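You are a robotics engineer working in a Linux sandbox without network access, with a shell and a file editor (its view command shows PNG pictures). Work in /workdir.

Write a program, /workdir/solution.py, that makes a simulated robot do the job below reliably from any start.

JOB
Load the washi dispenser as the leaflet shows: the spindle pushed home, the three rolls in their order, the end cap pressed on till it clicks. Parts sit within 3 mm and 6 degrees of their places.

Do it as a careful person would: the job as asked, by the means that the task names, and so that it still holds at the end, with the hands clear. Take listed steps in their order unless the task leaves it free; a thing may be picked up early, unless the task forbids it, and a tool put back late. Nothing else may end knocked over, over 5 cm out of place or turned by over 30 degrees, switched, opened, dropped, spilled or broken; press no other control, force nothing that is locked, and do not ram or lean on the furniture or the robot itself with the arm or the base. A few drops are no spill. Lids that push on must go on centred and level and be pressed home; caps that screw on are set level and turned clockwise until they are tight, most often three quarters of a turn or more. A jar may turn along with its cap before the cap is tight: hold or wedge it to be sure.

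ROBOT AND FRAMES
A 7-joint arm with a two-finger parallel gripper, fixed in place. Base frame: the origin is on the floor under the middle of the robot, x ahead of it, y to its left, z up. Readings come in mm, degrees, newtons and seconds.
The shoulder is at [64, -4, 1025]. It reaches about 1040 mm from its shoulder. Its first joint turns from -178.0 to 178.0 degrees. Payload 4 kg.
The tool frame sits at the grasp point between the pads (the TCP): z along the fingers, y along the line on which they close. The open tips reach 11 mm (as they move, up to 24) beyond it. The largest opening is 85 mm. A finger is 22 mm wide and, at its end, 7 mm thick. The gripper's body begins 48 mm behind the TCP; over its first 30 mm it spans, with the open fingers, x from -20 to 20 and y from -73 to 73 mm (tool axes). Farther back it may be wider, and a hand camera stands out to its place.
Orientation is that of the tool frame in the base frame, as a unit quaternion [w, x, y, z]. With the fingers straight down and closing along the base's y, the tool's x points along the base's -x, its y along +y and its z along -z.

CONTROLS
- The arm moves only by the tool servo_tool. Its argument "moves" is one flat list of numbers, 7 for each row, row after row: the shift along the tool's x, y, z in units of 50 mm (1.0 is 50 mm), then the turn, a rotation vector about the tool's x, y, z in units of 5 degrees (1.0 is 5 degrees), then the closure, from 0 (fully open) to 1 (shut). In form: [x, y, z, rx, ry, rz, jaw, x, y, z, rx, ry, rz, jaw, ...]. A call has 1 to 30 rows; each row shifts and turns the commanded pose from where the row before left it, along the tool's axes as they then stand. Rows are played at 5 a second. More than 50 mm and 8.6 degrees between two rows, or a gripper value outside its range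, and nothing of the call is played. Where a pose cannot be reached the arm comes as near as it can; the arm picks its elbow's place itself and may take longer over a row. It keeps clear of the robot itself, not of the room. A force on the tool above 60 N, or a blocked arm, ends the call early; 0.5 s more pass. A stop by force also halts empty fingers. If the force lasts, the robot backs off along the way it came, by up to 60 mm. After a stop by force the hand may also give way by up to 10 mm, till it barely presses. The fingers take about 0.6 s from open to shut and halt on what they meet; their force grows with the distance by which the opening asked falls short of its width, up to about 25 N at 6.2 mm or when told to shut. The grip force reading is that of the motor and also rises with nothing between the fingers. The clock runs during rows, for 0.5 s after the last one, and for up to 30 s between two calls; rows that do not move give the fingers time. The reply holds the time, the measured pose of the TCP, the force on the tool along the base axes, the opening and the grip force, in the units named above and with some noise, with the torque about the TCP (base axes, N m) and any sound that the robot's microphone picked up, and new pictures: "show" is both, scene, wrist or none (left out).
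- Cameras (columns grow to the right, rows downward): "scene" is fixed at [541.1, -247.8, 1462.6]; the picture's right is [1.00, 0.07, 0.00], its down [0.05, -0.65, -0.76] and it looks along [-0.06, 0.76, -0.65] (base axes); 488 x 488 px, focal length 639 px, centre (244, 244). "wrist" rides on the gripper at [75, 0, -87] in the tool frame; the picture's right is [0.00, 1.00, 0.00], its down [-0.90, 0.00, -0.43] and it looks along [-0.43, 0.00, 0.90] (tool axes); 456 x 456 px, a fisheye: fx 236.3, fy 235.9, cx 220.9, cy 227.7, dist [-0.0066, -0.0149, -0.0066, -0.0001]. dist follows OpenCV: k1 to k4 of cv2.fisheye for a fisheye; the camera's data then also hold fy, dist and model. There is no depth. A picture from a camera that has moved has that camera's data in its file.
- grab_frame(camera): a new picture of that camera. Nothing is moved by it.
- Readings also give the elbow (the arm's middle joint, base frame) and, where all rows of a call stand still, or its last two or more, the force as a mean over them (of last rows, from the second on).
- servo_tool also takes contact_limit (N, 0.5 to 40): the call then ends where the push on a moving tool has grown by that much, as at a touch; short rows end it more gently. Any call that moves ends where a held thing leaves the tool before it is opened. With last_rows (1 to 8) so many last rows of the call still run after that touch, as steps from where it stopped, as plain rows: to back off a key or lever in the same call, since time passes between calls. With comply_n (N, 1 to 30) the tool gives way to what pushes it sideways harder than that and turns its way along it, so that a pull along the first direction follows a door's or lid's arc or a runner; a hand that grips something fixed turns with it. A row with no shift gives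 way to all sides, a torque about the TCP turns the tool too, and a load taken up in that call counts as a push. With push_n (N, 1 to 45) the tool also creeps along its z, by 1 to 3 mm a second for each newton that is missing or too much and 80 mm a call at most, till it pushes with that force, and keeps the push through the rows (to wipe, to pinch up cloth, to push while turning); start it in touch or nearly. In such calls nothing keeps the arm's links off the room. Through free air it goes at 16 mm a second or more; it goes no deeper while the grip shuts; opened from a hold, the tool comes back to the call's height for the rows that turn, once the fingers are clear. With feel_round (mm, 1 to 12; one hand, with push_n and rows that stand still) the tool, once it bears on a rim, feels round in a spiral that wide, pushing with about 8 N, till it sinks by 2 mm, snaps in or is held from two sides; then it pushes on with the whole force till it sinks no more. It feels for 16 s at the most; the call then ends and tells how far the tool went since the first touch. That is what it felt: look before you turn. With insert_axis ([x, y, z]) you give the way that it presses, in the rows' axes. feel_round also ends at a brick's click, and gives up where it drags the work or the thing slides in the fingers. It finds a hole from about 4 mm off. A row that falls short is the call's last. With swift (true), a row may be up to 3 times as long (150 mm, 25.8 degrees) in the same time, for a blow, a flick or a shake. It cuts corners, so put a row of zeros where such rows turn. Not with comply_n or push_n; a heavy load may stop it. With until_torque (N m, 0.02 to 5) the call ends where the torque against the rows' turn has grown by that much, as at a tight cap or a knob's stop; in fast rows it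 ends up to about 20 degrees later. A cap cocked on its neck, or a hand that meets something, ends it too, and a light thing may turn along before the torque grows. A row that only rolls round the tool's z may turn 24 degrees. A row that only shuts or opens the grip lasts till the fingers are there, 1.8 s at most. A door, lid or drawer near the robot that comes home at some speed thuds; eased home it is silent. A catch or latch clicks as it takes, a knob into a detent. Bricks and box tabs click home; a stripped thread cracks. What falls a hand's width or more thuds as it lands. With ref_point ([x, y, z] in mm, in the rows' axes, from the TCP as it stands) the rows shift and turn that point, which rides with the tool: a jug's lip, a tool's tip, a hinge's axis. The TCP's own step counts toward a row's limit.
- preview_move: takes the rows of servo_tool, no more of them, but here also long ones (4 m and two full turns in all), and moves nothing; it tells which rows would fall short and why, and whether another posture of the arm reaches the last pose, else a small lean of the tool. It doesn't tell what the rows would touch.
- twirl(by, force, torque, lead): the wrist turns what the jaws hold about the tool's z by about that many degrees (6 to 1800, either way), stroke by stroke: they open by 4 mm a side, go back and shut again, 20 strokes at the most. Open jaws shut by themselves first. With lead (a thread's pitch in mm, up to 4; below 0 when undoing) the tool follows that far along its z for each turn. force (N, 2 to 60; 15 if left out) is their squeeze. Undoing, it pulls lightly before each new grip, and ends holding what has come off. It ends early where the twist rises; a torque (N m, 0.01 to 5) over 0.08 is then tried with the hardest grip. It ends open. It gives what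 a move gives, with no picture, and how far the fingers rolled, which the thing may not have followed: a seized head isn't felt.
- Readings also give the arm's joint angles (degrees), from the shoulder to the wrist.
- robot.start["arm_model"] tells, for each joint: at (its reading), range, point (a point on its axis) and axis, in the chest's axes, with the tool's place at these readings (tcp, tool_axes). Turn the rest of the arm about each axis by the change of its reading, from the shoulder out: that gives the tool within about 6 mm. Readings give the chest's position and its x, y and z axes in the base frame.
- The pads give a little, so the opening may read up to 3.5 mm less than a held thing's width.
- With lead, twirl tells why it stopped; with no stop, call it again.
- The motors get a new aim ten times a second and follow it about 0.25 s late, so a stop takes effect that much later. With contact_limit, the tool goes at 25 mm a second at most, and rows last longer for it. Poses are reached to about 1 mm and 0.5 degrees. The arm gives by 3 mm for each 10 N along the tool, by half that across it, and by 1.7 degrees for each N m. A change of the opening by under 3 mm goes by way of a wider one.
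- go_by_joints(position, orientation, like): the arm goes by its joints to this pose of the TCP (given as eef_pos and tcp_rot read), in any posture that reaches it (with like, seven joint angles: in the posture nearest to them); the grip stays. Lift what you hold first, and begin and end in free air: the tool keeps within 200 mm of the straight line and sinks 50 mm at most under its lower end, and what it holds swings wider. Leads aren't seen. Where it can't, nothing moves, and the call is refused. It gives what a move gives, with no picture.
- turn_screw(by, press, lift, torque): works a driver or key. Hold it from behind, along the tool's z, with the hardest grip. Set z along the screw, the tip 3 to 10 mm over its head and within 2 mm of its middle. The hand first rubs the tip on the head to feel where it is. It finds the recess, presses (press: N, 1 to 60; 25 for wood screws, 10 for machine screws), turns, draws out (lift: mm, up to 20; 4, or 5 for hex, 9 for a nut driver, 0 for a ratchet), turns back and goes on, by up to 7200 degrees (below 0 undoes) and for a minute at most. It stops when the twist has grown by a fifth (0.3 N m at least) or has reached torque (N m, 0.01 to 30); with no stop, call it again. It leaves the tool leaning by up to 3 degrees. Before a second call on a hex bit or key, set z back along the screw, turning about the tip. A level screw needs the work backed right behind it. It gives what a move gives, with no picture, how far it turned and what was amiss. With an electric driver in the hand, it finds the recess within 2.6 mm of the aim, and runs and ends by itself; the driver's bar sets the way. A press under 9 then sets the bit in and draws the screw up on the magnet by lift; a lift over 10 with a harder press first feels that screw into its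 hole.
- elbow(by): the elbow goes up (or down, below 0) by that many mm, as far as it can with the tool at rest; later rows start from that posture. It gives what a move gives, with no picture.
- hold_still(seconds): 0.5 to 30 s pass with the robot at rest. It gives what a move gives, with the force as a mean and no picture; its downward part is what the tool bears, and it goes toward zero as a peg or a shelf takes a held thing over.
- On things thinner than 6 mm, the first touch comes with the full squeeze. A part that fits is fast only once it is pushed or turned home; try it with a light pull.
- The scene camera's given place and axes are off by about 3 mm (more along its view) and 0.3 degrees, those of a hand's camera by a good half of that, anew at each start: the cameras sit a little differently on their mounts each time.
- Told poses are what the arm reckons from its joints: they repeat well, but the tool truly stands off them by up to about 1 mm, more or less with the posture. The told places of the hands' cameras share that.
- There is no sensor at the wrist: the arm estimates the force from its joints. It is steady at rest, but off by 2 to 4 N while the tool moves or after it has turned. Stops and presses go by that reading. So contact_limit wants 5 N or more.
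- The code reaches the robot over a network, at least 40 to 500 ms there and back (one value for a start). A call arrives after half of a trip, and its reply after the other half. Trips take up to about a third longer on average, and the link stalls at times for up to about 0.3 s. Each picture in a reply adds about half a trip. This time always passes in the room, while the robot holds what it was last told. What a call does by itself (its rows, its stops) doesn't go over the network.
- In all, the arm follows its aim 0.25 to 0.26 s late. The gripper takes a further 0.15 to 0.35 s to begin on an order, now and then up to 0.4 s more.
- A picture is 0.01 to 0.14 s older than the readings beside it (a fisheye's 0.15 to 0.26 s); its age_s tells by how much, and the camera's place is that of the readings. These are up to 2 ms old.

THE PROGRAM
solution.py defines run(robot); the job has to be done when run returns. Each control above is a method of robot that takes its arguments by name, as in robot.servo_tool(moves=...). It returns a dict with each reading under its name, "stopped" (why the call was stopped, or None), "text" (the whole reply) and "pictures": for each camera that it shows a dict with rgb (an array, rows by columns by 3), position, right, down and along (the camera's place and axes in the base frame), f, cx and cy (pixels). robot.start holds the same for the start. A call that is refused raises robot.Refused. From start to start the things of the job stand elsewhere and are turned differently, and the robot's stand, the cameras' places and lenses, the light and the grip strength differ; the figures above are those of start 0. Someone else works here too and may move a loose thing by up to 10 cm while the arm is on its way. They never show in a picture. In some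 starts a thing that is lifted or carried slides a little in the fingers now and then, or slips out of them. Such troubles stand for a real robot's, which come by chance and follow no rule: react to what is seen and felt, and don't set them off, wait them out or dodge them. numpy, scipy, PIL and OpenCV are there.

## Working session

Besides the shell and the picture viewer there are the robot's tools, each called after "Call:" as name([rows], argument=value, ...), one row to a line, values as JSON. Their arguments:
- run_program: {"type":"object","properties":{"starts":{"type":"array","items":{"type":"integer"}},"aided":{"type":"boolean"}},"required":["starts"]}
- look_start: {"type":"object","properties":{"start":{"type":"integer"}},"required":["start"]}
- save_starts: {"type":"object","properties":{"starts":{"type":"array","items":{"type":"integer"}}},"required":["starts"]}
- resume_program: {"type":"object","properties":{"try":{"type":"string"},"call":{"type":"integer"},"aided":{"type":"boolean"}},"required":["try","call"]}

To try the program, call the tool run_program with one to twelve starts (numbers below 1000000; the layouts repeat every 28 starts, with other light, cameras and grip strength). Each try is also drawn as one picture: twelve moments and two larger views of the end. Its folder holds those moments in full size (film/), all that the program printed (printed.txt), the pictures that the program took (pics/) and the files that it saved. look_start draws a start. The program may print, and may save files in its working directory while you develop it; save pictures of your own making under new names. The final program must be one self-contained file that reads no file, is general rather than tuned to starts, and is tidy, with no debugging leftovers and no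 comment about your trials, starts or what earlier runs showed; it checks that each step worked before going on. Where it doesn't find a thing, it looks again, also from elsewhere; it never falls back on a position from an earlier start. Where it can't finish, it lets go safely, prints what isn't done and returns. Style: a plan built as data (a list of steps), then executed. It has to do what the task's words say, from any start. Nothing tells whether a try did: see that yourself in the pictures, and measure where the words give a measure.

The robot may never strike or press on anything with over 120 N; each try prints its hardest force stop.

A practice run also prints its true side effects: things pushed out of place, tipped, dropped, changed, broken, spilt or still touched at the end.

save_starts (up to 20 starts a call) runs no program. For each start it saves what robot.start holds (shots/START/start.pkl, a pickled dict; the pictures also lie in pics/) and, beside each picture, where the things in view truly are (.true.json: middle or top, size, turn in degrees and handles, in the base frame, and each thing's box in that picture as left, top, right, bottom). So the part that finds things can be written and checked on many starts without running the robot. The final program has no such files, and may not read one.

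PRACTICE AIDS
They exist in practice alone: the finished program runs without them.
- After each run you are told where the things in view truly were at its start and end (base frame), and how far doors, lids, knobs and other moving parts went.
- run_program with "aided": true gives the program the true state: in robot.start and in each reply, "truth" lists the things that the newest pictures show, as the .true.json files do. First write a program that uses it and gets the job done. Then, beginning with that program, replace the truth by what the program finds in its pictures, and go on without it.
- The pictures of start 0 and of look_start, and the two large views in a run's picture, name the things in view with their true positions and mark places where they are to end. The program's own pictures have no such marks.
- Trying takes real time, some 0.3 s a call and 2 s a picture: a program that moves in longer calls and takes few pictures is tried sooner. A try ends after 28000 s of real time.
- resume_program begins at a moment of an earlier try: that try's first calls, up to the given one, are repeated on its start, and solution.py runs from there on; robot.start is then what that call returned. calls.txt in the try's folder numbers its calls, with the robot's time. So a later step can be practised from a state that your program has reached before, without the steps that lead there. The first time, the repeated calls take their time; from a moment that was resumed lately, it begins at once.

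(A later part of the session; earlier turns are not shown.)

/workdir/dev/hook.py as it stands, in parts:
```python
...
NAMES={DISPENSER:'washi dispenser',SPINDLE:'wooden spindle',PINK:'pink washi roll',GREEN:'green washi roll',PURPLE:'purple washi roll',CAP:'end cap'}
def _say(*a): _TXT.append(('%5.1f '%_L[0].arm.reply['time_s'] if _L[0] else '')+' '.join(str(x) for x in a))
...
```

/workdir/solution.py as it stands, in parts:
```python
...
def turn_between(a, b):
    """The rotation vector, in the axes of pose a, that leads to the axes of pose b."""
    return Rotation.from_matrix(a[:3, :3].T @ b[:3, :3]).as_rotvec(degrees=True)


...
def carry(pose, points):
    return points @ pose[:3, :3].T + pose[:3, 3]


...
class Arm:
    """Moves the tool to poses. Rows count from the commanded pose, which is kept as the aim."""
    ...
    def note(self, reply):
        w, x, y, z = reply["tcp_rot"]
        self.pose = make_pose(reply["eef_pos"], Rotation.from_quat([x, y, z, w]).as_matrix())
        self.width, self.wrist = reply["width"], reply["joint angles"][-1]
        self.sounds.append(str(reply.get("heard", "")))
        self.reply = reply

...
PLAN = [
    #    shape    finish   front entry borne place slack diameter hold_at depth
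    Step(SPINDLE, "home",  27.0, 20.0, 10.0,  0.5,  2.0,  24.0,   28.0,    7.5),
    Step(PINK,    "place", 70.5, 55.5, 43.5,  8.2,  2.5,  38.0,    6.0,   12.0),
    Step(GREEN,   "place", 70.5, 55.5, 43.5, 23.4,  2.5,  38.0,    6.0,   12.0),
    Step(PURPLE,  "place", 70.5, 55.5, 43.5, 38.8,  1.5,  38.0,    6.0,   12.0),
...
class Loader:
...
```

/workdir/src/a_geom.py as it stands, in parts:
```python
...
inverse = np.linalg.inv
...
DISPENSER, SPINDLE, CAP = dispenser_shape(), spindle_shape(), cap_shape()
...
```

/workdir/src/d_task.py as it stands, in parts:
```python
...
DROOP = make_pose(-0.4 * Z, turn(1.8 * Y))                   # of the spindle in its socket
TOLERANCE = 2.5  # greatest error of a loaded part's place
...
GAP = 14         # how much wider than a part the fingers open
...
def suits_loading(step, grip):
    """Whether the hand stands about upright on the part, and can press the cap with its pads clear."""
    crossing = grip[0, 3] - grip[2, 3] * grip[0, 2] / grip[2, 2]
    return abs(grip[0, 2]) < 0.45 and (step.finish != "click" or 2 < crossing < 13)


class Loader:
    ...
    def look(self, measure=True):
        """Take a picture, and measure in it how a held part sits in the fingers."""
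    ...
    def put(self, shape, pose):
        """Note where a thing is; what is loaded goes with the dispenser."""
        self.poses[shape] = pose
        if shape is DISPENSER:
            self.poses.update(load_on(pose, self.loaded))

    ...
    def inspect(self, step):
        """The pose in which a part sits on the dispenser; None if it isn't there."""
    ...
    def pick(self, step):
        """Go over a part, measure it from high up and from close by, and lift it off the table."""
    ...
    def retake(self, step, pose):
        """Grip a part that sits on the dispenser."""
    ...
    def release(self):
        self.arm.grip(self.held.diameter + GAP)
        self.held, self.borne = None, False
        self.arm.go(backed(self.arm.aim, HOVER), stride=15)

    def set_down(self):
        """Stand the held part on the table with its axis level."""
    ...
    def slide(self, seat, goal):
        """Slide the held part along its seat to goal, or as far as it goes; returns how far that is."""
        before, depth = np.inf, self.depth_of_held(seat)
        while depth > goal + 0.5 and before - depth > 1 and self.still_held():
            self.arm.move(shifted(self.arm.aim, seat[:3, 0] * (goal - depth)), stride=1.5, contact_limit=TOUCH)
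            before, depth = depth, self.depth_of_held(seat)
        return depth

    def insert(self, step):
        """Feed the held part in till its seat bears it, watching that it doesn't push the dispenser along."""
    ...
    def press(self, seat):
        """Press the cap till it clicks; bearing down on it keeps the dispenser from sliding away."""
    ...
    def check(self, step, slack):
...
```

```bash
cd /workdir; cat src/d_task.py | head -420
```

```text
# ---------------------------------------------------------------- the job

@dataclass
class Step:
    """One part to be loaded. Places are those of its origin along the dispenser's axis."""
    shape: Shape
    finish: str      # "home": pushed to its stop, "place": set at its place, "click": pressed on
    front: float     # where it is lined up, clear of everything
    entry: float     # where it first meets its seat
    borne: float     # from where on the seat bears it
    place: float     # where it is to end
    slack: float     # how far off that place it is left without a second push
    diameter: float  # where the fingers take it
    hold_at: float   # where along its axis they take it
    depth: float     # how far their tips reach beyond its axis


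PLAN = [
    #    shape    finish   front entry borne place slack diameter hold_at depth
    Step(SPINDLE, "home",  27.0, 20.0, 10.0,  0.5,  2.0,  24.0,   28.0,    7.5),
    Step(PINK,    "place", 70.5, 55.5, 43.5,  8.2,  2.5,  38.0,    6.0,   12.0),
    Step(GREEN,   "place", 70.5, 55.5, 43.5, 23.4,  2.5,  38.0,    6.0,   12.0),
    Step(PURPLE,  "place", 70.5, 55.5, 43.5, 38.8,  1.5,  38.0,    6.0,   12.0),
    Step(CAP,     "click", 70.5, 63.5, 60.5, 56.0,  2.5,  38.0,    6.0,   12.0),
]

SURVEY = [(50, 580), (36, 580), (22, 610), (8, 650)]         # bearing and distance of each picture
PROBES = [(0, 0), (0, -0.8), (0, 0.8), (0.8, 0), (-0.8, 0)]  # sideways and upward, for each try at a seat
PRESSES = [(5.0, 1.5, 7), (9.0, 1.5, 8), (7.0, 11.0, 1)]     # downward, stroke and strokes, on the cap
DROOP = make_pose(-0.4 * Z, turn(1.8 * Y))                   # of the spindle in its socket
TOLERANCE = 2.5  # greatest error of a loaded part's place
LIKELY = 0.22    # least rating for which a spot is worth a close look
SURE = 0.55      # least support of a fit in close pictures
HOVER = 42       # how far short of a part the hand stops to look
GAP = 14         # how much wider than a part the fingers open
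TOUCH = 5        # N
ATTEMPTS = 8


def cost_of(option):
    return option[0]


def along(distance):
    return make_pose(distance * X)


def rolled(angle):
    return make_pose(axes=turn(angle * X))


def load_on(socket, steps):
    """The parts of these steps, each with its pose on the dispenser."""
    return [(step.shape, socket @ DROOP @ along(step.place)) for step in steps]


def grip_on(step, sense, pitch, lean=0):
    """The tool's pose in the frame of the part; sense is 1 if the camera is on the outer side.

    The hand is pitched outward and leaned round the axis. The pads stay behind the part's inner
    face, and the tips over what it lies on.
    """
    sin_pitch, sin_lean, sin_double = np.abs(np.sin(np.radians([pitch, lean, 2 * pitch])))
    depth = step.depth - (11 * sin_pitch + 12 * sin_lean if step.shape is SPINDLE else 6 * sin_lean)
    crossing = make_pose((step.hold_at + 5.5 * sin_double) * X, turn(pitch * Y))
    return crossing @ axis_pose((finger_tip(step.diameter) - depth) * Z, sense * X, -Z)


def suits_loading(step, grip):
    """Whether the hand stands about upright on the part, and can press the cap with its pads clear."""
    crossing = grip[0, 3] - grip[2, 3] * grip[0, 2] / grip[2, 2]
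    return abs(grip[0, 2]) < 0.45 and (step.finish != "click" or 2 < crossing < 13)


class Loader:
    def __init__(self, robot):
        self.arm = Arm(robot)
        self.table = None
        self.poses = {}      # where each thing was last seen
        self.refuted = []    # (shape, pose) where a close look showed that it is not
        self.overview = []   # two pictures of the dispenser as it stands now
        self.loaded = []     # the steps that are done
        self.held = None     # the step of the part in the hand
        self.in_hand = None  # that part's pose in the tool frame
        self.borne = False   # whether the dispenser would bear it

    # ------------------------------------------------------------ finding things

    def still_held(self):
        return self.held is not None and self.arm.width > self.held.diameter - 5

    def look(self, measure=True):
        """Take a picture, and measure in it how a held part sits in the fingers."""
        view = self.arm.look()
        if self.held:
            shape = self.held.shape
            if not self.still_held():
                raise Trouble("it slipped out of the fingers")
            if measure:
                pose, support = fit_widely(shape, [view], view.tool @ self.in_hand, (3, 0.5, 3, 0.01, 4, 0.7),
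                                           (12, 0, 12, 0, 20, 0), self.others(shape))
                if support < 0.5:
                    raise Trouble("it is not to be made out in the fingers")
                self.in_hand = inverse(view.tool) @ pose
            view.covers.append((shape, view.tool @ self.in_hand))
        return view

    def others(self, shape):
        """The things known to stand on the table or to be loaded, but for this one."""
        return [(other, pose) for other, pose in self.poses.items() if other is not shape]

    def put(self, shape, pose):
        """Note where a thing is; what is loaded goes with the dispenser."""
        self.poses[shape] = pose
        if shape is DISPENSER:
            self.poses.update(load_on(pose, self.loaded))

    def survey(self):
        """Look along the table, keeping off its far end, and find what is on it."""
        views = []
        for azimuth, distance in SURVEY:
            place = heading(azimuth) * distance + Z * (TABLE + 210)
            if len(views) > 2:
                table = Table(views)
                place += table.along * max(0, table.end + 110 - place @ table.along)
            self.arm.travel(within_reach(hand_down(place, azimuth + 90)))
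            views.append(self.look())
        self.arm.calibrate(views)
        self.table = Table(views)
        for shape in [DISPENSER] + [step.shape for step in PLAN]:
            self.search_for(shape, views)

    def search_for(self, shape, views):
        """Note the likeliest place of a thing; a place counts for less each time that it was refuted."""
        def chance(hit):
            return hit[0] * 0.7 ** sum(s is shape and alike(pose, hit[1], 25, 181) for s, pose in self.refuted)

        best = max(search(shape, views, self.table), key=chance, default=None)
        if best and chance(best) > LIKELY:
            self.put(shape, best[1])

    def find(self, shape):
        """Look along the whole table for a thing whose place isn't known, from two sides."""
        table = self.table
        for side, height in ((1, 190), (-1, 230)):
            if shape in self.poses:
                return
            views = []
            for offset in np.linspace(max(table.end + 160, -450), 220, 6)[::-side]:
                place = table.middle(table.along * offset, TABLE + height)
                place -= table.inward * max(0, np.hypot(*place[:2]) - 740)
                self.arm.travel(within_reach(hand_down(place, bearing(side * table.along))), table)
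                views.append(self.look())
            table.map_clutter(views)
            self.search_for(shape, views)
        if shape not in self.poses:
            raise Trouble(f"the {shape.name} is nowhere to be seen")

    def measure(self, shape, views, guess, load):
        """The pose of a thing near a guess, or None; a part may also lean on something."""
        others = load_on(guess, load)
        if shape is DISPENSER:
            pose, support = fit_widely(shape, views, guess, (5, 5, 1.5, 0.01, 0.01, 5), (4, 4, 0, 0, 0, 0), others)
        else:
            pose, support = fit_widely(shape, views, guess, (5, 5, 3, 0.01, 1, 5), (4, 4, 8, 0, 0, 0))
            if support < 0.75:
                leaning, more = fit_widely(shape, views, guess, (4, 4, 4, 0.01, 8, 8), (4, 4, 4, 0, 20, 20))
                if more - 0.1 > support:
                    pose, support = leaning, more - 0.1
        if support > SURE and rate_in_all(shape, views, pose, others) > 0.36:
            return turned_to_its_hole(pose, views[-1]) if shape is CAP else pose
        return None

    def follow(self, shape, views, load=()):
        """Measure a thing in close pictures, or else search the last for it; tells whether it was found."""
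        last = self.poses.pop(shape)

        def guesses():
            yield last
            yield from (pose for rating, pose in search(shape, views[-1:], self.table)[:3] if rating > LIKELY)

        for guess in guesses():
            pose = self.measure(shape, views, guess, load)
            if pose is not None:
                self.put(shape, pose)
                return True
        self.refuted.append((shape, last))
        return False

    def view_dispenser(self, load):
        """Measure the dispenser, with the parts of these steps on it, from above and from the side."""
        arm, views, points = self.arm, [], hand_points(self.arm.opening)
        for _ in range(8):
            self.find(DISPENSER)
            socket = self.poses[DISPENSER]
            tools = [socket @ hand_down(28 * X + (CARRY - socket[2, 3]) * Z - 53 * heading(yaw), yaw)
                     for yaw in (0, 180)]
            tool = min(tools, key=lambda t: self.strain(t, points) + 0.2 * abs(wrist_angle(t) - arm.wrist))
            if views:
                tool = shifted(views[0].tool, -75 * np.sign(socket[:3, 1] @ self.table.inward) * socket[:3, 1])
            tool = within_reach(tool)
            room = self.table.clearance(carry(tool, points))
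            arm.travel(shifted(tool, self.table.inward * min(0, room - 20)), self.table)
            views.append(self.look())
            if not self.follow(DISPENSER, views, load) or not alike(socket, self.poses[DISPENSER], 15, 10):
                views = []
            if len(views) == 2:
                self.overview = views
                return
        raise Trouble("the dispenser could not be made out clearly")

    def dispenser_stays(self, view):
        """Whether a picture shows the dispenser where it was measured; if not, the overview is void."""
        socket = self.poses[DISPENSER]
        pose, support = fit_widely(DISPENSER, [view], socket, (5, 5, 0.3, 0.01, 0.01, 5), (8, 0, 0, 0, 0, 0),
                                   load_on(socket, self.loaded))
        if support < 0.5 or not alike(pose, socket, 2.5, 2):
            self.overview = []
        return bool(self.overview)

    def seat_for(self, step, views):
        """The frame along whose axis the part goes in: the socket's, or that of the loaded spindle."""
        socket = self.poses[DISPENSER]
        if step.shape is SPINDLE:
            return socket
        pose, support = fit(SPINDLE, views, socket @ DROOP, (0.3, 0.3, 0.1, 0.01, 0.2, 1), self.others(SPINDLE), 3)
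        return pose if support > 0.4 else socket @ DROOP

    def inspect(self, step):
        """The pose in which a part sits on the dispenser; None if it isn't there."""
        self.view_dispenser(self.loaded + [step])
        axis, others = self.poses[DISPENSER] @ DROOP, self.others(step.shape)
        for x in np.arange(step.place, step.entry, 12):
            pose, support = fit_widely(step.shape, self.overview, axis @ along(x), (5, 0.5, 1, 0.01, 1, 1),
                                       (4, 0, 0, 0, 0, 0), others)
            if support > 0.5:
                return pose
        return None

    # ------------------------------------------------------------ choosing poses of the hand

    def strain(self, tool, points, obstacles=()):
        """Nought if the hand at this pose is well within reach and clear of the things round it."""
        points = carry(tool, points)
        gap = min((shape.distance(carry(inverse(pose), points)) for shape, pose in obstacles
                   if np.linalg.norm(pose[:3, 3] - tool[:3, 3]) < 320), default=50)
        return (8 * max(0, 8 - gap) + 1.5 * max(0, 20 - self.table.clearance(points)) + awkwardness(tool)
                + 20 * max(0, TABLE + 2 - points[:, 2].min()))

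    def low_strain(self, tool, points, obstacles, clutter):
        """The same for a hand that comes down to the table itself, where rests and other things lie."""
        placed = carry(tool, points)
        over = placed[np.isfinite(clutter.query(placed[:, :2], distance_upper_bound=6)[0])]
        return (self.strain(tool, points, obstacles) + 1.5 * (TABLE + 30 - over[:, 2].min(initial=TABLE + 30))
                + max(0, self.table.end + 20 - (placed @ self.table.along).min())
                + 0.03 * abs(wrist_angle(tool) - self.arm.wrist))

    def lean_at_seat(self, step, grip):
        """The cost of loading a part that is held so, and the best lean of the hand for it."""
        socket, points = self.poses[DISPENSER], hand_points(step.diameter + GAP)
        loose = [(s.shape, self.poses[s.shape]) for s in PLAN[PLAN.index(step) + 1:] if s.shape in self.poses]
        return min((abs(lean) + max(self.strain(socket @ along(x) @ rolled(lean) @ grip, points, loose)
                                    for x in (step.front, step.place)), lean) for lean in range(-18, 19, 6))

    def upright_grips(self, step):
        """The ways to take a part whose axis is level: (cost, tool's pose, the same in the part's frame)."""
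        pose, obstacles = self.poses[step.shape], self.others(step.shape)
        ways = [pose, pose @ HALF_TURN] if step.finish == "place" else [pose]
        points = hand_points(step.diameter + GAP)
        for sense, pitch in product((1, -1), range(-15, 16, 5)):
            at_seat, _ = self.lean_at_seat(step, grip_on(step, sense, pitch))
            for way, lean in product(ways, range(-20, 21, 4)):
                grip = grip_on(step, sense, pitch, lean)
                tool = axis_pose(way[:3, 3], way[:3, 0]) @ rolled(lean) @ grip
                turning = (abs(wrist_angle(tool) - self.arm.wrist)
                           + abs(wrist_angle(tool) - wrist_angle(self.poses[DISPENSER] @ grip)))
                cost = at_seat + self.strain(tool, points, obstacles) + abs(lean) + 2 * abs(pitch)
                yield cost + 0.03 * turning, tool, grip

    def slanting_grips(self, step):
        """The ways to take a part that has fallen over, slanting so that it can be stood up."""
        pose, obstacles = self.poses[step.shape], self.others(step.shape)
        flip = np.eye(4) if pose[2, 0] > 0 else HALF_TURN
        points, clutter = hand_points(step.diameter + GAP), self.table.clutter
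        clutter = KDTree(clutter[np.linalg.norm((clutter - pose[:3, 3])[:, :2], axis=1) > 34, :2])
        for pitch, lean in product(range(15, 46, 5), range(0, 360, 15)):
            grip = flip @ grip_on(step, 1, pitch)
            tool = axis_pose(pose[:3, 3], pose[:3, 0], X) @ rolled(lean) @ grip
            cost = self.low_strain(tool, points, obstacles, clutter) + 2 * max(0, pitch - 40)
            yield cost + 0.5 * angle_between(tool[:3, 2], -Z), tool, grip

    def places_to_stand(self):
        """The ways to stand the held part on a bare spot of the table: (cost, the part's pose)."""
        step, table = self.held, self.table
        points, clutter = hand_points(step.diameter + GAP), KDTree(table.clutter[:, :2])
        spots = [table.along * offset + table.inward * (table.front + depth) + Z * (TABLE + step.diameter / 2)
                 for offset, depth in product(np.arange(table.end + 160, 200, 25), (70, 100, 130, 160))]
        spots = [(max(0, 65 - clutter.query(spot[:2])[0]) + 0.03 * np.linalg.norm(spot - self.arm.pose[:3, 3]), spot)
                 for spot in spots]
        for (cost, spot), angle in product(sorted(spots, key=cost_of)[:30], range(0, 360, 20)):
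            pose = axis_pose(spot, heading(angle)) @ along(-step.hold_at)
            cost += self.low_strain(pose @ inverse(self.in_hand), points, self.others(step.shape), clutter)
            yield cost + 10 * abs(heading(angle) @ table.along), pose

    # ------------------------------------------------------------ taking and leaving a part

    def take(self, step, tool, grip):
        """Go in along the fingers from just short of a part, and shut them on it."""
        arm, hover = self.arm, backed(tool, HOVER)
        arm.go(hover)
        if not arm.move(tool, stride=5, contact_limit=10) and not alike(arm.pose, tool, 3, 5):
            arm.move(hover)
            raise Trouble("the fingers met something on the way down")
        arm.grip(0)
        if abs(arm.width - step.diameter + 0.6) > 2.5:
            arm.grip(step.diameter + GAP)
            arm.move(hover)
            raise Trouble("the fingers missed it")
        self.held, self.in_hand = step, inverse(grip)

    def pick(self, step):
        """Go over a part, measure it from high up and from close by, and lift it off the table."""
        arm, close = self.arm, False
        for _ in range(8):
            self.find(DISPENSER)
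            self.find(step.shape)
            grips = self.slanting_grips if lying(self.poses[step.shape]) else self.upright_grips
            _, tool, grip = min(grips(step), key=cost_of)
            hover = backed(tool, HOVER)
            if close and alike(arm.aim, hover, 10, 20):
                self.take(step, tool, grip)
                del self.poses[step.shape]
                arm.go(shifted(backed(tool, 20), 15 * Z), stride=15)
                return
            close = alike(arm.aim, shifted(hover, Z * (arm.aim[2, 3] - hover[2, 3])), 25, 20)
            if close:
                arm.go(hover, stride=20)
            else:
                arm.travel(within_reach(shifted(hover, Z * (CARRY - hover[2, 3]))), self.table)
            close &= self.follow(step.shape, [self.look()])
        raise Trouble("it could not be made out clearly")

    def retake(self, step, pose):
        """Grip a part that sits on the dispenser."""
        options = []
        for sense, pitch in product((1, -1), range(-15, 16, 5)):
            grip = grip_on(step, sense, pitch)
            cost, lean = self.lean_at_seat(step, grip)
            tool = pose @ rolled(lean) @ grip
            options.append((cost + 2 * abs(pitch) + 0.05 * abs(wrist_angle(tool) - self.arm.wrist), tool, grip))
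        _, tool, grip = min(options, key=cost_of)
        self.arm.travel(backed(tool, HOVER), self.table)
        self.take(step, tool, grip)
        self.borne = True

    def release(self):
        self.arm.grip(self.held.diameter + GAP)
        self.held, self.borne = None, False
        self.arm.go(backed(self.arm.aim, HOVER), stride=15)

    def set_down(self):
        """Stand the held part on the table with its axis level."""
        _, pose = min(self.places_to_stand(), key=cost_of)
        tool = pose @ inverse(self.in_hand)
        self.arm.travel(shifted(tool, 25 * Z), self.table)
        self.arm.move(shifted(tool, -3 * Z), stride=2.5, contact_limit=TOUCH)
        if self.still_held():
            self.put(self.held.shape, pose)
        self.release()

    def empty_hand(self):
        if self.held:
            self.arm.grip(0)
            if self.still_held() and not self.borne:
                self.set_down()
            else:
                self.release()

    # ------------------------------------------------------------ loading a part

    def depth_of_held(self, seat):
        return (inverse(seat) @ self.arm.pose @ self.in_hand)[0, 3]

    def line_up(self, step, probe):
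        """Bring the held part just short of its seat; returns the seat, or None if the dispenser has moved."""
        arm, views = self.arm, []
        if not self.overview:
            self.view_dispenser(self.loaded)
        seat = self.seat_for(step, self.overview)

        def tool_at(x):
            cost, lean = self.lean_at_seat(step, inverse(self.in_hand))
            if cost > 80 or not suits_loading(step, inverse(self.in_hand)):
                raise Trouble("it sits badly in the fingers")
            return seat @ make_pose((x, *probe)) @ rolled(lean) @ inverse(self.in_hand)

        arm.travel(shifted(tool_at(step.front), 52 * Z), self.table)
        views.append(self.look())
        if not self.dispenser_stays(views[-1]):
            return None
        arm.move(shifted(tool_at(step.front), 45 * Z))
        arrived = arm.move(tool_at(step.front), stride=5, contact_limit=10)
        views.append(self.look())
        if not (self.dispenser_stays(views[-1]) and arrived):
            return None
        socket = self.measure(DISPENSER, self.overview + views, self.poses[DISPENSER], self.loaded)
        if socket is not None:
            self.put(DISPENSER, socket)
            seat = self.seat_for(step, self.overview + views)
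        start = tool_at(step.entry + 4)
        arm.move(start, stride=3, contact_limit=10)
        arm.settle(start, contact_limit=10)
        return seat

    def slide(self, seat, goal):
        """Slide the held part along its seat to goal, or as far as it goes; returns how far that is."""
        before, depth = np.inf, self.depth_of_held(seat)
        while depth > goal + 0.5 and before - depth > 1 and self.still_held():
```

```bash
cd /workdir; cat src/d_task.py | tail -n +421
```

```text
            self.arm.move(shifted(self.arm.aim, seat[:3, 0] * (goal - depth)), stride=1.5, contact_limit=TOUCH)
            before, depth = depth, self.depth_of_held(seat)
        return depth

    def insert(self, step):
        """Feed the held part in till its seat bears it, watching that it doesn't push the dispenser along."""
        arm = self.arm
        for probe in PROBES:
            seat = self.line_up(step, probe)
            if seat is None:
                seat = self.line_up(step, probe)
            if seat is None:
                continue
            if all(self.slide(seat, goal) < goal + 2 and self.dispenser_stays(self.look(measure=False))
                   for goal in sorted({step.entry - 5, step.borne - 2}, reverse=True)):
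                self.borne = True
                arm.move(shifted(arm.aim, -seat[:3, 1:3] @ probe))
                return seat
            arm.move(shifted(arm.aim, seat[:3, 0] * (step.front - self.depth_of_held(seat))), stride=4)
        raise Trouble("it would not go in")

    def clicked(self):
        return any("snap" in sound or "click" in sound for sound in self.arm.sounds)

    def press(self, seat):
        """Press the cap till it clicks; bearing down on it keeps the dispenser from sliding away."""
        arm = self.arm
        for downward, stroke, strokes in PRESSES:
            if self.clicked() or not self.still_held():
                return
            arm.move(shifted(arm.aim, -downward * Z), stride=2.5)
            for _ in range(strokes):
                if not self.clicked():
                    arm.move(shifted(arm.aim, -stroke * seat[:3, 0]))
            lag = (arm.pose[:3, 3] - arm.aim[:3, 3]) @ seat[:3, 0]
            arm.move(shifted(arm.aim, lag * seat[:3, 0] + downward * Z))

    def load(self, step):
        """Load a part from the table, or push it on if it is on the dispenser already, and check it."""
        self.arm.opening = step.diameter + GAP
        pose = None if self.overview and step.shape in self.poses else self.inspect(step)
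        if pose is None:
            self.pick(step)
            if not suits_loading(step, inverse(self.in_hand)):
                self.look()
                self.set_down()
                self.pick(step)
            self.arm.sounds.clear()
            seat, slack = self.insert(step), step.slack
        else:
            self.retake(step, pose)
            seat, slack = self.poses[DISPENSER] @ DROOP, TOLERANCE
        self.slide(seat, step.place - {"home": 4, "place": 0, "click": 1}[step.finish])
        if step.finish == "click":
            self.press(seat)
        self.release()
        self.check(step, slack)
        self.loaded.append(step)
        self.put(DISPENSER, self.poses[DISPENSER])

    def check(self, step, slack):
        pose = self.inspect(step)
        if pose is None:
            raise Trouble("it did not stay on the dispenser")
        error = carry(inverse(self.poses[DISPENSER]), pose[:3, 3])[0] - step.place
        if abs(error) > slack:
            raise Trouble(f"it is {error:.1f} mm off its place")
        if step.finish == "click" and not self.clicked():
            raise Trouble("it has not clicked")

    def withdraw(self):
        self.arm.go(within_reach(shifted(self.arm.aim, Z * (CARRY + 60 - self.arm.aim[2, 3]))))

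    def attempt(self, name, action, *arguments):
        """Try an action, each time with an empty hand, till it works; tells whether it did."""
        for _ in range(ATTEMPTS):
            try:
                self.empty_hand()
                action(*arguments)
                return True
            except Trouble as trouble:
                print(f"{name}: {trouble}")
        return False


def run(robot):
    loader = Loader(robot)
    if loader.attempt("survey", loader.survey):
        for step in PLAN:
            if not loader.attempt(step.shape.name, loader.load, step):
                break
    loader.attempt("withdrawal", loader.withdraw)
    left = [step.shape.name for step in PLAN if step not in loader.loaded]
    print("Not loaded: " + ", ".join(left) if left else "The dispenser is loaded.")
```

```bash
cd /workdir; cat runs/016_start3/dev.txt | cut -c1-200; for s in 13 6 7; do echo == $s; grep -E "PICKED|INSPECT|PRESS|SETDOWN|stop:|PRINT|cpu" runs/016_start$s/dev.txt | cut -c1-220; done
```

```text
 13.4 #3 search dispenser 0.57[439 520 798] 0.30[472 647 797]
 13.4 #3 search spindle 0.47[725 183 762] 0.46[725 183 761] 0.34[748 167 758]
 13.4 #3 search pink roll 0.56[597 407 768] 0.56[597 408 767] 0.27[761  20 767]
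 13.4 #3 search green roll 0.56[596 230 768] 0.56[596 230 768] 0.36[600 229 766]
 13.4 #3 search purple roll 0.69[546 252 768] 0.68[546 252 768]
 13.4 #3 search end cap 0.68[624 360 768] 0.68[624 360 768] 0.64[625 360 766]
 13.4 table 45.0 505 775 -508 [0.4 0.5 1. ]
 27.3 #4 measure dispenser 1 [438.3 519.5 797.5] yaw 141.1 moved 0.4 sup 0.90 rate 0.65 col 0.81
 30.2 #5 measure dispenser 2 [438.5 519.5 797.9] yaw 141.2 moved 0.3 sup 0.90 rate 0.65 col 0.84
 30.2 #5 inspect spindle 2 [437.3 520.5 797.1] yaw 141.1 moved 1.0 sup 0.05 rate 0.01 col 0.01
 30.2 #5 inspect spindle 2 [423.3 531.5 796.3] yaw 141.7 moved 6.8 sup 0.08 rate 0.02 col 0.01
 30.2 INSPECT spindle False true [-469.8   78.2  -38. ] q [ 59.  43.  14.  75. -11.  63.  97.]
 37.3 #6 measure spindle 1 [725.1 183.2 759.8] yaw -30.7 moved 1.8 sup 0.81 rate 0.58 col 1.00
 40.0 #7 measure spindle 1 [724.9 183.5 761.4] yaw -30.8 moved 1.6 sup 0.83 rate 0.58 col 1.00
 46.8 PICKED spindle sense -1 tilt 1 pred [  0.  84. 135.] w 23.9 q [ 15.  72.   9.  25.  -9.  84. 138.]
 55.6 #8 inhand spindle [28.2  0.3 17.7] pitch -0.4 sup 0.81 w 23.7
 55.6 #8 dispenser_stays dispenser 1 [438.2 519.4 797.7] yaw 141.0 moved 0.3 sup 0.82 rate 0.64 col 0.90
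 61.0 #9 inhand spindle [27.8  0.8 18.6] pitch -0.6 sup 0.85 w 23.7
 61.0 #9 dispenser_stays dispenser 1 [438.1 519.3 797.7] yaw 141.0 moved 0.5 sup 0.85 rate 0.66 col 0.92
 61.0 #9 measure dispenser 4 [438.3 519.4 797.8] yaw 141.1 moved 0.3 sup 0.85 rate 0.65 col 0.88
 68.1   slid to 15.0: [15.4  0.4 -0.3]
 69.1 #10 dispenser_stays dispenser 1 [438.2 519.3 797.9] yaw 140.9 moved 0.2 sup 0.86 rate 0.61 col 0.91
 71.0   slid to 8.0: [ 8.4  0.2 -0.2]
 72.0 #11 dispenser_stays dispenser 1 [438.3 519.5 798.2] yaw 141.0 moved 0.4 sup 0.85 rate 0.61 col 0.91
 75.6    stop: stopped in row 8: the force on the tool changed by as much as was aske  [-0.4  1.5 -0.4]
 76.8   slid to -3.5: [ 0.9  0.3 -0.4]
 82.5 #12 measure dispenser 1 [438.3 519.2 797.6] yaw 141.0 moved 0.2 sup 0.87 rate 0.67 col 0.84
 85.5 #13 measure dispenser 2 [438.5 519.2 798. ] yaw 141.0 moved 0.4 sup 0.88 rate 0.66 col 0.85
 85.5 #13 inspect spindle 2 [438.  519.4 797.9] yaw 141.3 moved 0.4 sup 0.85 rate 0.72 col 0.99
 85.5 INSPECT spindle [ 0.5  0.1 -0.1] true [ 1.2  0.3 -1. ] q [ 88.  53.  54.  73. -42.  74. -73.]
 91.3 #14 measure pink roll 1 [597.  408.  766.6] yaw 121.3 moved 1.1 sup 0.80 rate 0.62 col 0.86
 94.3 #15 measure pink roll 1 [597.  407.2 768. ] yaw 121.5 moved 1.6 sup 0.91 rate 0.70 col 0.91
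101.5 PICKED pink roll sense -1 tilt 16 pred [   3.   39. -100.] w 37.7 q [ 64.  59.  53.  76. -56.  53. -62.]
101.5   seat [ 0.3  0.1 -0.3] [0.  1.6 0.2]
105.7 #16 inhand pink roll [ 4.8  0.3 13.9] pitch 0.2 sup 0.92 w 37.7
105.7 #16 dispenser_stays dispenser 1 [438.1 519.3 797.7] yaw 140.9 moved 0.5 sup 0.86 rate 0.69 col 0.87
111.0 #17 inhand pink roll [ 4.8  0.3 14.1] pitch 0.1 sup 0.89 w 37.7
111.0 #17 dispenser_stays dispenser 1 [438.3 519.3 798.1] yaw 140.9 moved 0.3 sup 0.82 rate 0.65 col 0.87
111.0 #17 measure dispenser 4 [438.3 519.3 798. ] yaw 140.9 moved 0.2 sup 0.87 rate 0.66 col 0.86
111.0   seat [ 0.2  0.1 -0.3] [0.  1.5 0.2]
118.7   slid to 50.5: [50.7  0.3 -0. ]
119.7 #18 dispenser_stays dispenser 1 [438.4 519.3 798.1] yaw 141.0 moved 0.2 sup 0.79 rate 0.63 col 0.90
122.0   slid to 41.5: [41.2  0.2 -0.5]
123.0 #19 dispenser_stays dispenser 1 [438.2 519.4 797.8] yaw 140.9 moved 0.3 sup 0.84 rate 0.61 col 0.91
130.1   slid to 8.2: [ 8.5  0.2 -0.4]
135.7 #20 measure dispenser 1 [438.5 519.  797.3] yaw 141.0 moved 0.8 sup 0.88 rate 0.68 col 0.83
138.7 #21 measure dispenser 2 [438.6 519.1 797.8] yaw 141.0 moved 0.6 sup 0.86 rate 0.67 col 0.84
138.7 #21 inspect pink roll 2 [432.1 523.9 798. ] yaw 141.2 moved 0.9 sup 0.94 rate 0.77 col 0.98
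138.7 INSPECT pink roll [8.  0.4 0.1] true [ 9.2 -0.1 -1. ] q [ 88.  53.  54.  72. -42.  74. -74.]
145.7 #22 measure green roll 1 [595.8 229.8 766.2] yaw 156.1 moved 1.6 sup 0.80 rate 0.57 col 0.74
148.5 #23 measure green roll 1 [596.1 229.5 767.3] yaw 156.0 moved 1.2 sup 0.88 rate 0.69 col 0.83
155.4 PICKED green roll sense -1 tilt 1 pred [  1.  55. -49.] w 37.2 q [ 47.  56.  47.  76. -41.  65. -20.]
155.4   seat [-0.   0.1 -0.4] [0.  1.7 0.3]
161.8 #24 inhand green roll [8.1 0.3 9.7] pitch -0.4 sup 0.89 w 37.2
161.8 #24 dispenser_stays dispenser 1 [438.6 519.2 797.8] yaw 141.0 moved 0.1 sup 0.90 rate 0.69 col 0.85
167.2 #25 inhand green roll [7.4 0.2 9.4] pitch -0.4 sup 0.89 w 37.2
167.2 #25 dispenser_stays dispenser 1 [437.9 519.9 798.2] yaw 140.8 moved 1.1 sup 0.80 rate 0.67 col 0.87
167.2 #25 measure dispenser 4 [438.6 519.2 798. ] yaw 141.0 moved 0.2 sup 0.85 rate 0.67 col 0.85
167.2   seat [-0.1  0.2 -0.3] [0.  1.7 0.3]
176.1   slid to 50.5: [47.  -0.5  0.2]
177.1 #26 dispenser_stays dispenser 1 [438.7 518.8 798.1] yaw 141.1 moved 0.4 sup 0.76 rate 0.66 col 0.90
178.9   slid to 41.5: [41.4 -0.4  0.1]
179.9 #27 dispenser_stays dispenser 1 [438.2 519.5 798. ] yaw 141.0 moved 0.5 sup 0.85 rate 0.60 col 0.89
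185.1   slid to 23.4: [24.6 -0.1  0.6]
190.1 #28 measure dispenser 1 [438.5 519.1 797.6] yaw 141.0 moved 0.4 sup 0.86 rate 0.67 col 0.82
193.1 #29 measure dispenser 2 [438.6 519.2 798. ] yaw 141.0 moved 0.5 sup 0.86 rate 0.66 col 0.84
193.1 #29 inspect green roll 2 [419.3 534.7 796.1] yaw 142.1 moved 1.6 sup 0.85 rate 0.68 col 0.57
193.1 INSPECT green roll [24.8  0.1 -2. ] true [24.8 -0.3 -2. ] q [ 88.  53.  54.  73. -42.  74. -74.]
199.4 #30 measure purple roll 1 [545.3 252.4 765. ] yaw 156.4 moved 2.7 sup 0.80 rate 0.61 col 0.79
202.4 #31 measure purple roll 1 [546.  252.  766.9] yaw 156.5 moved 2.1 sup 0.92 rate 0.70 col 0.84
209.4 PICKED purple roll sense -1 tilt 1 pred [  1.  50. -53.] w 37.7 q [ 54.  52.  47.  86. -41.  60. -21.]
209.4   seat [ 0.   0.1 -0.4] [0.  1.7 0.4]
215.0 #32 inhand purple roll [ 8.2  0.2 10.9] pitch -1.0 sup 0.91 w 37.7
215.0 #32 dispenser_stays dispenser 1 [438.4 519.4 797.8] yaw 140.9 moved 0.3 sup 0.85 rate 0.69 col 0.84
220.4 #33 inhand purple roll [ 7.9  0.3 10.5] pitch -0.9 sup 0.89 w 37.7
220.4 #33 dispenser_stays dispenser 1 [438.3 519.4 798.3] yaw 140.9 moved 0.5 sup 0.80 rate 0.67 col 0.87
220.4 #33 measure dispenser 4 [438.5 519.2 798.2] yaw 141.0 moved 0.2 sup 0.85 rate 0.67 col 0.85
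220.4   seat [ 0.1  0.2 -0.4] [0.  1.7 0.4]
228.3   slid to 50.5: [49.6  0.1 -0. ]
229.3 #34 dispenser_stays dispenser 1 [438.3 519.3 798.1] yaw 140.9 moved 0.3 sup 0.85 rate 0.66 col 0.89
231.4   slid to 41.5: [41.5  0.   0. ]
232.4 #35 dispenser_stays dispenser 1 [438.1 519.4 798.1] yaw 141.0 moved 0.5 sup 0.87 rate 0.64 col 0.89
234.7   slid to 38.8: [38.8 -0.2  0.2]
239.9 #36 measure dispenser 1 [438.3 519.1 797.6] yaw 141.0 moved 0.6 sup 0.89 rate 0.67 col 0.82
242.8 #37 measure dispenser 2 [438.5 519.2 798.1] yaw 141.0 moved 0.6 sup 0.86 rate 0.67 col 0.84
242.8 #37 inspect purple roll 2 [408.4 543.  796.3] yaw 141.0 moved 0.6 sup 0.94 rate 0.67 col 0.75
242.8 INSPECT purple roll [38.4  0.4 -1.8] true [39.8  0.2 -2. ] q [ 88.  53.  55.  73. -42.  75. -73.]
248.4 #38 measure end cap 1 [626.  360.  769.2] yaw -58.6 moved 2.6 sup 0.91 rate 0.64 col 1.00
251.2 #39 measure end cap 1 [626.  359.6 768.4] yaw -58.4 moved 0.9 sup 0.92 rate 0.64 col 1.00
257.7 PICKED end cap sense +1 tilt 0 pred [  0.  72. -91.] w 37.7 q [ 48.  68.  52.  47. -47.  81. -71.]
257.7   seat [-0.   0.1 -0.4] [0.  1.8 0.4]
267.4 #40 inhand end cap [-4.5 -0.2 12.5] pitch -0.4 sup 0.87 w 37.7
267.4 #40 dispenser_stays dispenser 1 [439.  518.8 797.9] yaw 141.0 moved 0.7 sup 0.81 rate 0.53 col 0.73
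272.7 #41 inhand end cap [-4.5 -0.  11.2] pitch 3.8 sup 0.86 w 37.7
272.7 #41 dispenser_stays dispenser 1 [439.6 519.  798.3] yaw 141.0 moved 1.1 sup 0.96 rate 0.00 col 0.73
272.7 #41 measure dispenser 4 [438.6 519.1 798.4] yaw 140.9 moved 0.3 sup 0.81 rate 0.59 col 0.78
272.7   seat [ 0.1  0.1 -0.4] [0.  1.7 0.4]
281.1   slid to 58.5: [58.3 -0.2  0.4]
282.1 #42 dispenser_stays dispenser 1 [438.7 519.  798.2] yaw 140.9 moved 0.3 sup 0.97 rate 0.00 col 0.68
284.4   slid to 55.0: [58.1 -0.1  0.7]
289.7    stop: None snap [-7.1  4.8  4.9]
290.6 PRESS calls 7 went [-1.2 -0.3 -0.7] True
296.1 #43 measure dispenser 1 [438.7 519.1 797.4] yaw 141.1 moved 1.0 sup 0.86 rate 0.62 col 0.76
299.1 #44 measure dispenser 2 [438.5 519.4 798. ] yaw 141.1 moved 0.7 sup 0.85 rate 0.63 col 0.79
299.1 #44 inspect end cap 2 [392.3 556.3 795.8] yaw 141.3 moved 3.1 sup 0.64 rate 0.54 col 1.00
299.1 INSPECT end cap [59.1  0.3 -2.2] true [59.   0.3 -3. ] q [58. 43. 11. 75. -9. 62. 95.]
299.1 PRINT end cap: it is 3.1 mm off its place
302.7 #45 measure dispenser 1 [438.5 519.5 797.5] yaw 141.1 moved 0.5 sup 0.87 rate 0.62 col 0.76
305.7 #46 measure dispenser 2 [438.5 519.7 797.9] yaw 141.1 moved 0.5 sup 0.85 rate 0.64 col 0.79
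305.7 #46 inspect end cap 2 [392.4 556.7 795.4] yaw 141.4 moved 3.2 sup 0.67 rate 0.52 col 1.00
305.7 INSPECT end cap [59.1  0.1 -2.6] true [59.   0.3 -3. ] q [58. 43. 12. 75. -9. 63. 95.]
316.3   slid to 55.0: [58.2  0.7  0.4]
316.3 PRESS calls 0 went [0. 0. 0.] True
322.3 #47 measure dispenser 1 [438.5 519.1 797.4] yaw 141.3 moved 0.8 sup 0.88 rate 0.62 col 0.78
325.4 #48 measure dispenser 2 [438.4 519.3 798.1] yaw 141.4 moved 0.7 sup 0.85 rate 0.63 col 0.80
325.4 #48 inspect end cap 2 [394.1 554.6 796. ] yaw 141.3 moved 0.7 sup 0.61 rate 0.51 col 1.00
325.4 INSPECT end cap [56.7  0.1 -2.2] true [56.2  0.6 -2. ] q [58. 44. 10. 74. -8. 63. 95.]
327.4 PRINT The dispenser is loaded.
327.4 cpu 45 [array([ 1.2,  0.3, -1. ]), array([ 9.2, -0.1, -1. ]), array([24.2,  0.5, -2. ]), array([39.2,  1. , -2. ]), array([56.2,  0.6, -2. ])]
== 13
 34.6 INSPECT spindle False true [280.4 310.1 -38. ] q [ 48.  33. -10.  96.   7.  52.  21.]
 53.0 PICKED spindle sense -1 tilt 1 pred [  2.  66. 103.] w 24.1 q [  3.  59. -16.  56.  14.  67.  95.]
 73.3    stop: stopped in row 6: the force on the tool changed by as much as was aske  [ 0.  -1.1  0. ]
 83.4    stop: stopped in row 9: the force on the tool changed by as much as was aske  [-0.7 -0.4 -0.8]
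 84.9    stop: stopped in row 4: the force on the tool changed by as much as was aske  [-0.1 -0.8  0.3]
 94.4 INSPECT spindle [ 0.8 -0.1  0.3] true [ 1.2 -0.2 -1. ] q [ 48.  33. -10.  96.   8.  52.  20.]
113.4 PICKED pink roll sense -1 tilt 12 pred [ 11.  41. -42.] w 37.1 q [ 33.  46.  11.  85. -23.  43. -32.]
156.3 INSPECT pink roll [8.1 0.1 0. ] true [ 9.1 -0.4 -1. ] q [ 48.  33. -11.  96.   8.  52.  20.]
173.9 PICKED green roll sense -1 tilt 1 pred [  1.  47. 108.] w 37.4 q [  6.  44. -19.  90.  16.  49.  95.]
210.9 INSPECT green roll [23.2  0.2 -0.8] true [24.1  0.4 -2. ] q [ 49.  33. -10.  96.   6.  52.  22.]
229.0 PICKED purple roll sense -1 tilt 1 pred [  1.  46. 102.] w 37.4 q [ 12.  43. -19.  92.  16.  48.  88.]
267.6 INSPECT purple roll [38.   0.3 -1.7] true [39.2  0.2 -2. ] q [49. 33. -9. 96.  7. 52. 21.]
285.3 PICKED end cap sense +1 tilt 20 pred [ 24.  38. -24.] w 37.4 q [ 22.  48.   6.  82. -30.  40. -19.]
309.0    stop: stopped in row 3: the force on the tool changed by as much as was aske  [-0.5 -1.6 -0.8]
314.2    stop: None snap [ -2.9 -11.5   8.5]
315.2 PRESS calls 6 went [-1.2  0.1 -0.3] True
325.0 INSPECT end cap [56.8 -0.2 -1.3] true [57.5 -0.5 -2. ] q [  79.   46.   37.   76.  -28.   67. -137.]
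327.2 PRINT The dispenser is loaded.
327.2 cpu 43 [array([ 1.2, -0.2, -1. ]), array([ 9.1, -0.4, -1. ]), array([24.2, -0.6, -2. ]), array([39.2,  0.2, -3. ]), array([57.5, -0.5, -2. ])]
== 6
 29.9 INSPECT spindle False true [334.5 214.9 -38. ] q [ 43.  32.  16.  99. -11.  51.  91.]
 48.9 PICKED spindle sense -1 tilt 20 pred [ 16.  58. 136.] w 23.9 q [  2.  66.   3.  42. -19.  59. 137.]
 77.5    stop: stopped in row 8: the force on the tool changed by as much as was aske  [ 0.3 -0.8 -1.4]
 79.2    stop: stopped in row 4: the force on the tool changed by as much as was aske  [ 1.2 -1.4  0.1]
 87.9 INSPECT spindle [ 0.3 -0.1 -0. ] true [ 0.9 -0.7 -1. ] q [ 42.  31.  14. 100. -11.  50.  92.]
103.3 PICKED pink roll sense -1 tilt 1 pred [  1.  57. 109.] w 37.6 q [ 28.  50.   9.  73.  -9.  58. 115.]
140.0 INSPECT pink roll [ 7.9 -0.2 -0.4] true [ 9.1 -0.7 -1. ] q [ 41.  31.  14.  99. -10.  51.  92.]
157.3 PICKED green roll sense -1 tilt 1 pred [  1.  63. 131.] w 37.2 q [ 10.  55.   7.  62.  -8.  64. 136.]
177.0    stop: stopped in row 7: the force on the tool changed by as much as was aske  [ 0.5 -2.4  1.6]
196.8 INSPECT green roll [23.7 -0.6 -1.1] true [24.3 -0.9 -1. ] q [43. 31. 14. 99. -9. 51. 89.]
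212.6 PICKED purple roll sense -1 tilt 0 pred [  0.  58. 127.] w 37.6 q [ 14.  50.   7.  72.  -7.  58. 131.]
248.7 INSPECT purple roll [39.6  0.1 -1.7] true [39.9 -0.2 -2. ] q [43. 31. 14. 99. -9. 51. 89.]
263.4 PICKED end cap sense -1 tilt 1 pred [  2.  61. 114.] w 37.2 q [ 22.  53.  10.  66. -10.  62. 120.]
288.2    stop: None snap [ 3.5 -8.2  6.9]
289.1 PRESS calls 3 went [-0.5 -0.7 -0.6] True
297.7 INSPECT end cap [56.7 -0.1 -1.7] true [57.4 -0.3 -2. ] q [ 43.  31.  15.  99. -10.  51.  90.]
299.9 PRINT The dispenser is loaded.
299.9 cpu 45 [array([ 1.3,  0.2, -1. ]), array([ 9.1, -0.7, -1. ]), array([24.3, -0.9, -2. ]), array([39.9, -0.2, -3. ]), array([57.4, -0.3, -2. ])]
== 7
 37.0 INSPECT spindle False true [-355.  -185.9  -38. ] q [ 25.  32. -30. 103.  20.  50.  41.]
 55.3 PICKED spindle sense +1 tilt 1 pred [  1.  65. -62.] w 23.9 q [ 11.  57.  13.  58. -11.  66. -54.]
 91.7 INSPECT spindle [ 1.4  0.2 -0.1] true [ 0.6 -0.3 -1. ] q [ 24.  32. -31. 103.  20.  50.  40.]
106.3 PICKED pink roll sense +1 tilt 0 pred [  0.  52. 104.] w 37.7 q [ 13.  51. -34.  81.  31.  58.  82.]
143.2 INSPECT pink roll [ 9.5  0.2 -0.9] true [ 9.4  0.1 -1. ] q [ 24.  32. -30. 103.  20.  50.  42.]
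161.8 PICKED green roll sense -1 tilt 1 pred [  1.  44. -46.] w 37.7 q [ 21.  40.   6.  95.  -5.  44. -40.]
197.0 INSPECT green roll [23.5  0.3 -1.5] true [23.7 -0.6 -2. ] q [  67.   36.   18.   92.  -12.   55. -120.]
214.1 PICKED purple roll sense -1 tilt 1 pred [  1.  40. -51.] w 37.7 q [ 25.  37.   6. 102.  -4.  40. -46.]
246.4 INSPECT purple roll [38.8  0.3 -1.5] true [39.2 -0.6 -2. ] q [  67.   35.   18.   92.  -13.   55. -120.]
261.5 PICKED end cap sense +1 tilt 1 pred [  1.  55. -71.] w 37.7 q [ 30.  48.  11.  78.  -9.  55. -63.]
289.8    stop: None snap [-4.8 12.   3.8]
290.5 PRESS calls 7 went [-3.5  0.2 -1.6] True
299.1 INSPECT end cap [57.  -0.4 -1.3] true [56.2 -0.4 -2. ] q [ 23.  32. -31. 104.  21.  50.  41.]
301.2 PRINT The dispenser is loaded.
301.2 cpu 45 [array([ 0.8, -0.1, -1. ]), array([ 8.4, -0.3, -2. ]), array([23.9, -0.5, -2. ]), array([39.4, -0.8, -2. ]), array([56.2, -0.4, -2. ])]
```

```bash
cd /workdir; python - <<'E'
import re
s=open('src/d_task.py').read()
old=s[s.index('    def load(self, step):'):s.index('    def check(self, step, slack):')]
new='''    def fetch(self, step):
        """Get a part into the hand, held so that it can be loaded."""
        self.pick(step)
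        if not suits_loading(step, inverse(self.in_hand)):
            self.look()
            self.set_down()
            self.pick(step)

    def load(self, step):
        """Load a part from the table, or push it on if it is on the dispenser already, and check it."""
        self.arm.opening = step.diameter + GAP
        pose = None if self.overview and step.shape in self.poses else self.inspect(step)
        if pose is None:
            self.fetch(step)
            self.arm.sounds.clear()
            seat, slack = self.insert(step), step.slack
        else:
            self.retake(step, pose)
            seat, slack = self.poses[DISPENSER] @ DROOP, TOLERANCE
        if step.finish == "click":
            self.slide(seat, step.place - 1)
            self.press(seat)
        self.slide(seat, step.place - (0 if step.finish == "place" else 4))
        self.release()
        self.check(step, slack)
        self.loaded.append(step)
        self.put(DISPENSER, self.poses[DISPENSER])

'''
s=s.replace(old,new)
open('src/d_task.py','w').write(s)
E
grep -nE "stop:|PRINT|PICKED" runs/014_start13/dev.txt | cut -c1-200; tail -30 runs/014_start13/calls.txt | cut -c1-200
```

```text
10: 35.5 PICKED spindle sense -1 tilt 1 w 24.1 q [  4.  59. -14.  57.  12.  66.  96.]
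18: 63.0    stop: stopped in row 9: the force on the tool changed by as much as was aske  [2.4 0.2 1.3]
19: 64.5    stop: stopped in row 3: the force on the tool changed by as much as was aske  [-2.1 -0.3 -0.7]
27: 92.2 PICKED pink roll sense -1 tilt 12 w 37.4 q [ 33.  47.  11.  84. -24.  43. -33.]
45:151.3 PICKED green roll sense -1 tilt 1 w 37.4 q [  6.  45. -19.  89.  16.  48.  95.]
63:207.8 PICKED purple roll sense -1 tilt 1 w 37.4 q [ 11.  44. -20.  93.  18.  46.  88.]
64:211.8    stop: stopped in row 15: the held thing left the tool; the commanded pose is thud [ 1.  -1.1 -0.9]
65:211.8 PRINT purple roll: the arm did not get there (stopped in row 15: the held thing left the tool; the commanded pose is now the measured one)
96:473.9 PRINT purple roll: it could not be made out clearly
127:735.6 PRINT purple roll: it could not be made out clearly
134:765.0 PRINT purple roll: the arm did not get there (out of reach)
165:1022.5 PRINT purple roll: it could not be made out clearly
193:1272.1 PRINT purple roll: the arm did not get there (out of reach)
194:1273.0 PRINT Not loaded: purple roll, end cap
556 1209.4 s servo_tool
557 1210.6 s servo_tool
558 1217.9 s servo_tool
559 1219.0 s servo_tool
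560 1224.1 s servo_tool
561 1226.1 s servo_tool
562 1228.2 s servo_tool
563 1229.4 s servo_tool
564 1231.5 s servo_tool
565 1232.6 s servo_tool
566 1234.7 s servo_tool
567 1235.9 s servo_tool
568 1238.0 s servo_tool
569 1239.2 s servo_tool
570 1241.3 s servo_tool
571 1242.5 s servo_tool
572 1249.9 s servo_tool
573 1251.1 s servo_tool
574 1255.6 s servo_tool
575 1256.7 s servo_tool
576 1258.9 s servo_tool
577 1260.0 s servo_tool
578 1262.2 s servo_tool
579 1263.4 s servo_tool
580 1265.5 s servo_tool
581 1266.7 s servo_tool
582 1268.8 s servo_tool
583 1270.0 s servo_tool
584 1272.1 s servo_tool
585 1273.0 s servo_tool
```

```bash
cd /workdir; cat > dev/drop.py <<'E'


# ======== dev: deliberate drops
DROP_P=DROP_PROB
_rng=[None];_plan={}
_play=Arm.play
def _play2(s,poses,**o):
    L=_L[0]
    if _rng[0] is None:
        _rng[0]=np.random.default_rng(int(s.robot.start['pictures']['wrist']['rgb'].astype(np.int64).sum())+SEED)
        for st in PLAN:
            if _rng[0].random()<DROP_P: _plan[st.shape]=_rng[0].random()
    names=[];f=sys._getframe(1)
    while f: names.append(f.f_code.co_name);f=f.f_back
    if L.held and L.held.shape in _plan and 'line_up' in names and 'travel' in names and len(poses)>3:
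        k=max(1,int(_plan.pop(L.held.shape)*len(poses)));_say('DROP',L.held.shape.name,k,len(poses),poses[k-1][:3,3])
        ps=(poses+[poses[-1]]*3)[:k+3];moves=[]
        for i,(last,pose) in enumerate(zip([s.aim,*ps],ps)):
            moves+=[*carry(inverse(last),pose[:3,3])/50,*turn_between(last,pose)/5,1.0 if i<k else 1-(L.held.diameter+8)/85]
        s.note(s.robot.servo_tool(moves=[float(x) for x in moves]));s.aim=s.pose
        _play(s,[s.aim]*4)
        t=_TR.get(NAMES[L.held.shape])
        s.reply['stopped']='dev drop'
        return False
    return _play(s,poses,**o)
Arm.play=_play2
_find=Loader.find
def _find2(s,shape):
    new=shape not in s.poses
    try: _find(s,shape)
    finally:
        if new: t=_TR.get(NAMES[shape]);_say('FIND',shape.name,shape in s.poses and (s.poses[shape][:3,3],s.poses[shape][:3,0]),'true',t and t['centre'])
Loader.find=_find2
_run0=run
def run(robot):
    _rng[0]=None;_plan.clear();_run0(robot)
E
cat > build.sh <<'E'
#!/bin/sh
cd /workdir
if [ "$1" = final ]; then cat src/*.py > solution.py
elif [ "$1" = drop ]; then (cat src/*.py dev/hook.py; sed "s/DROP_PROB/$2/; s/+SEED/+${3:-0}/" dev/drop.py) > solution.py
else cat src/*.py dev/hook.py > solution.py; fi; python -c "import solution"
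E
./build.sh drop 0.5
```

```text
(no output)
```

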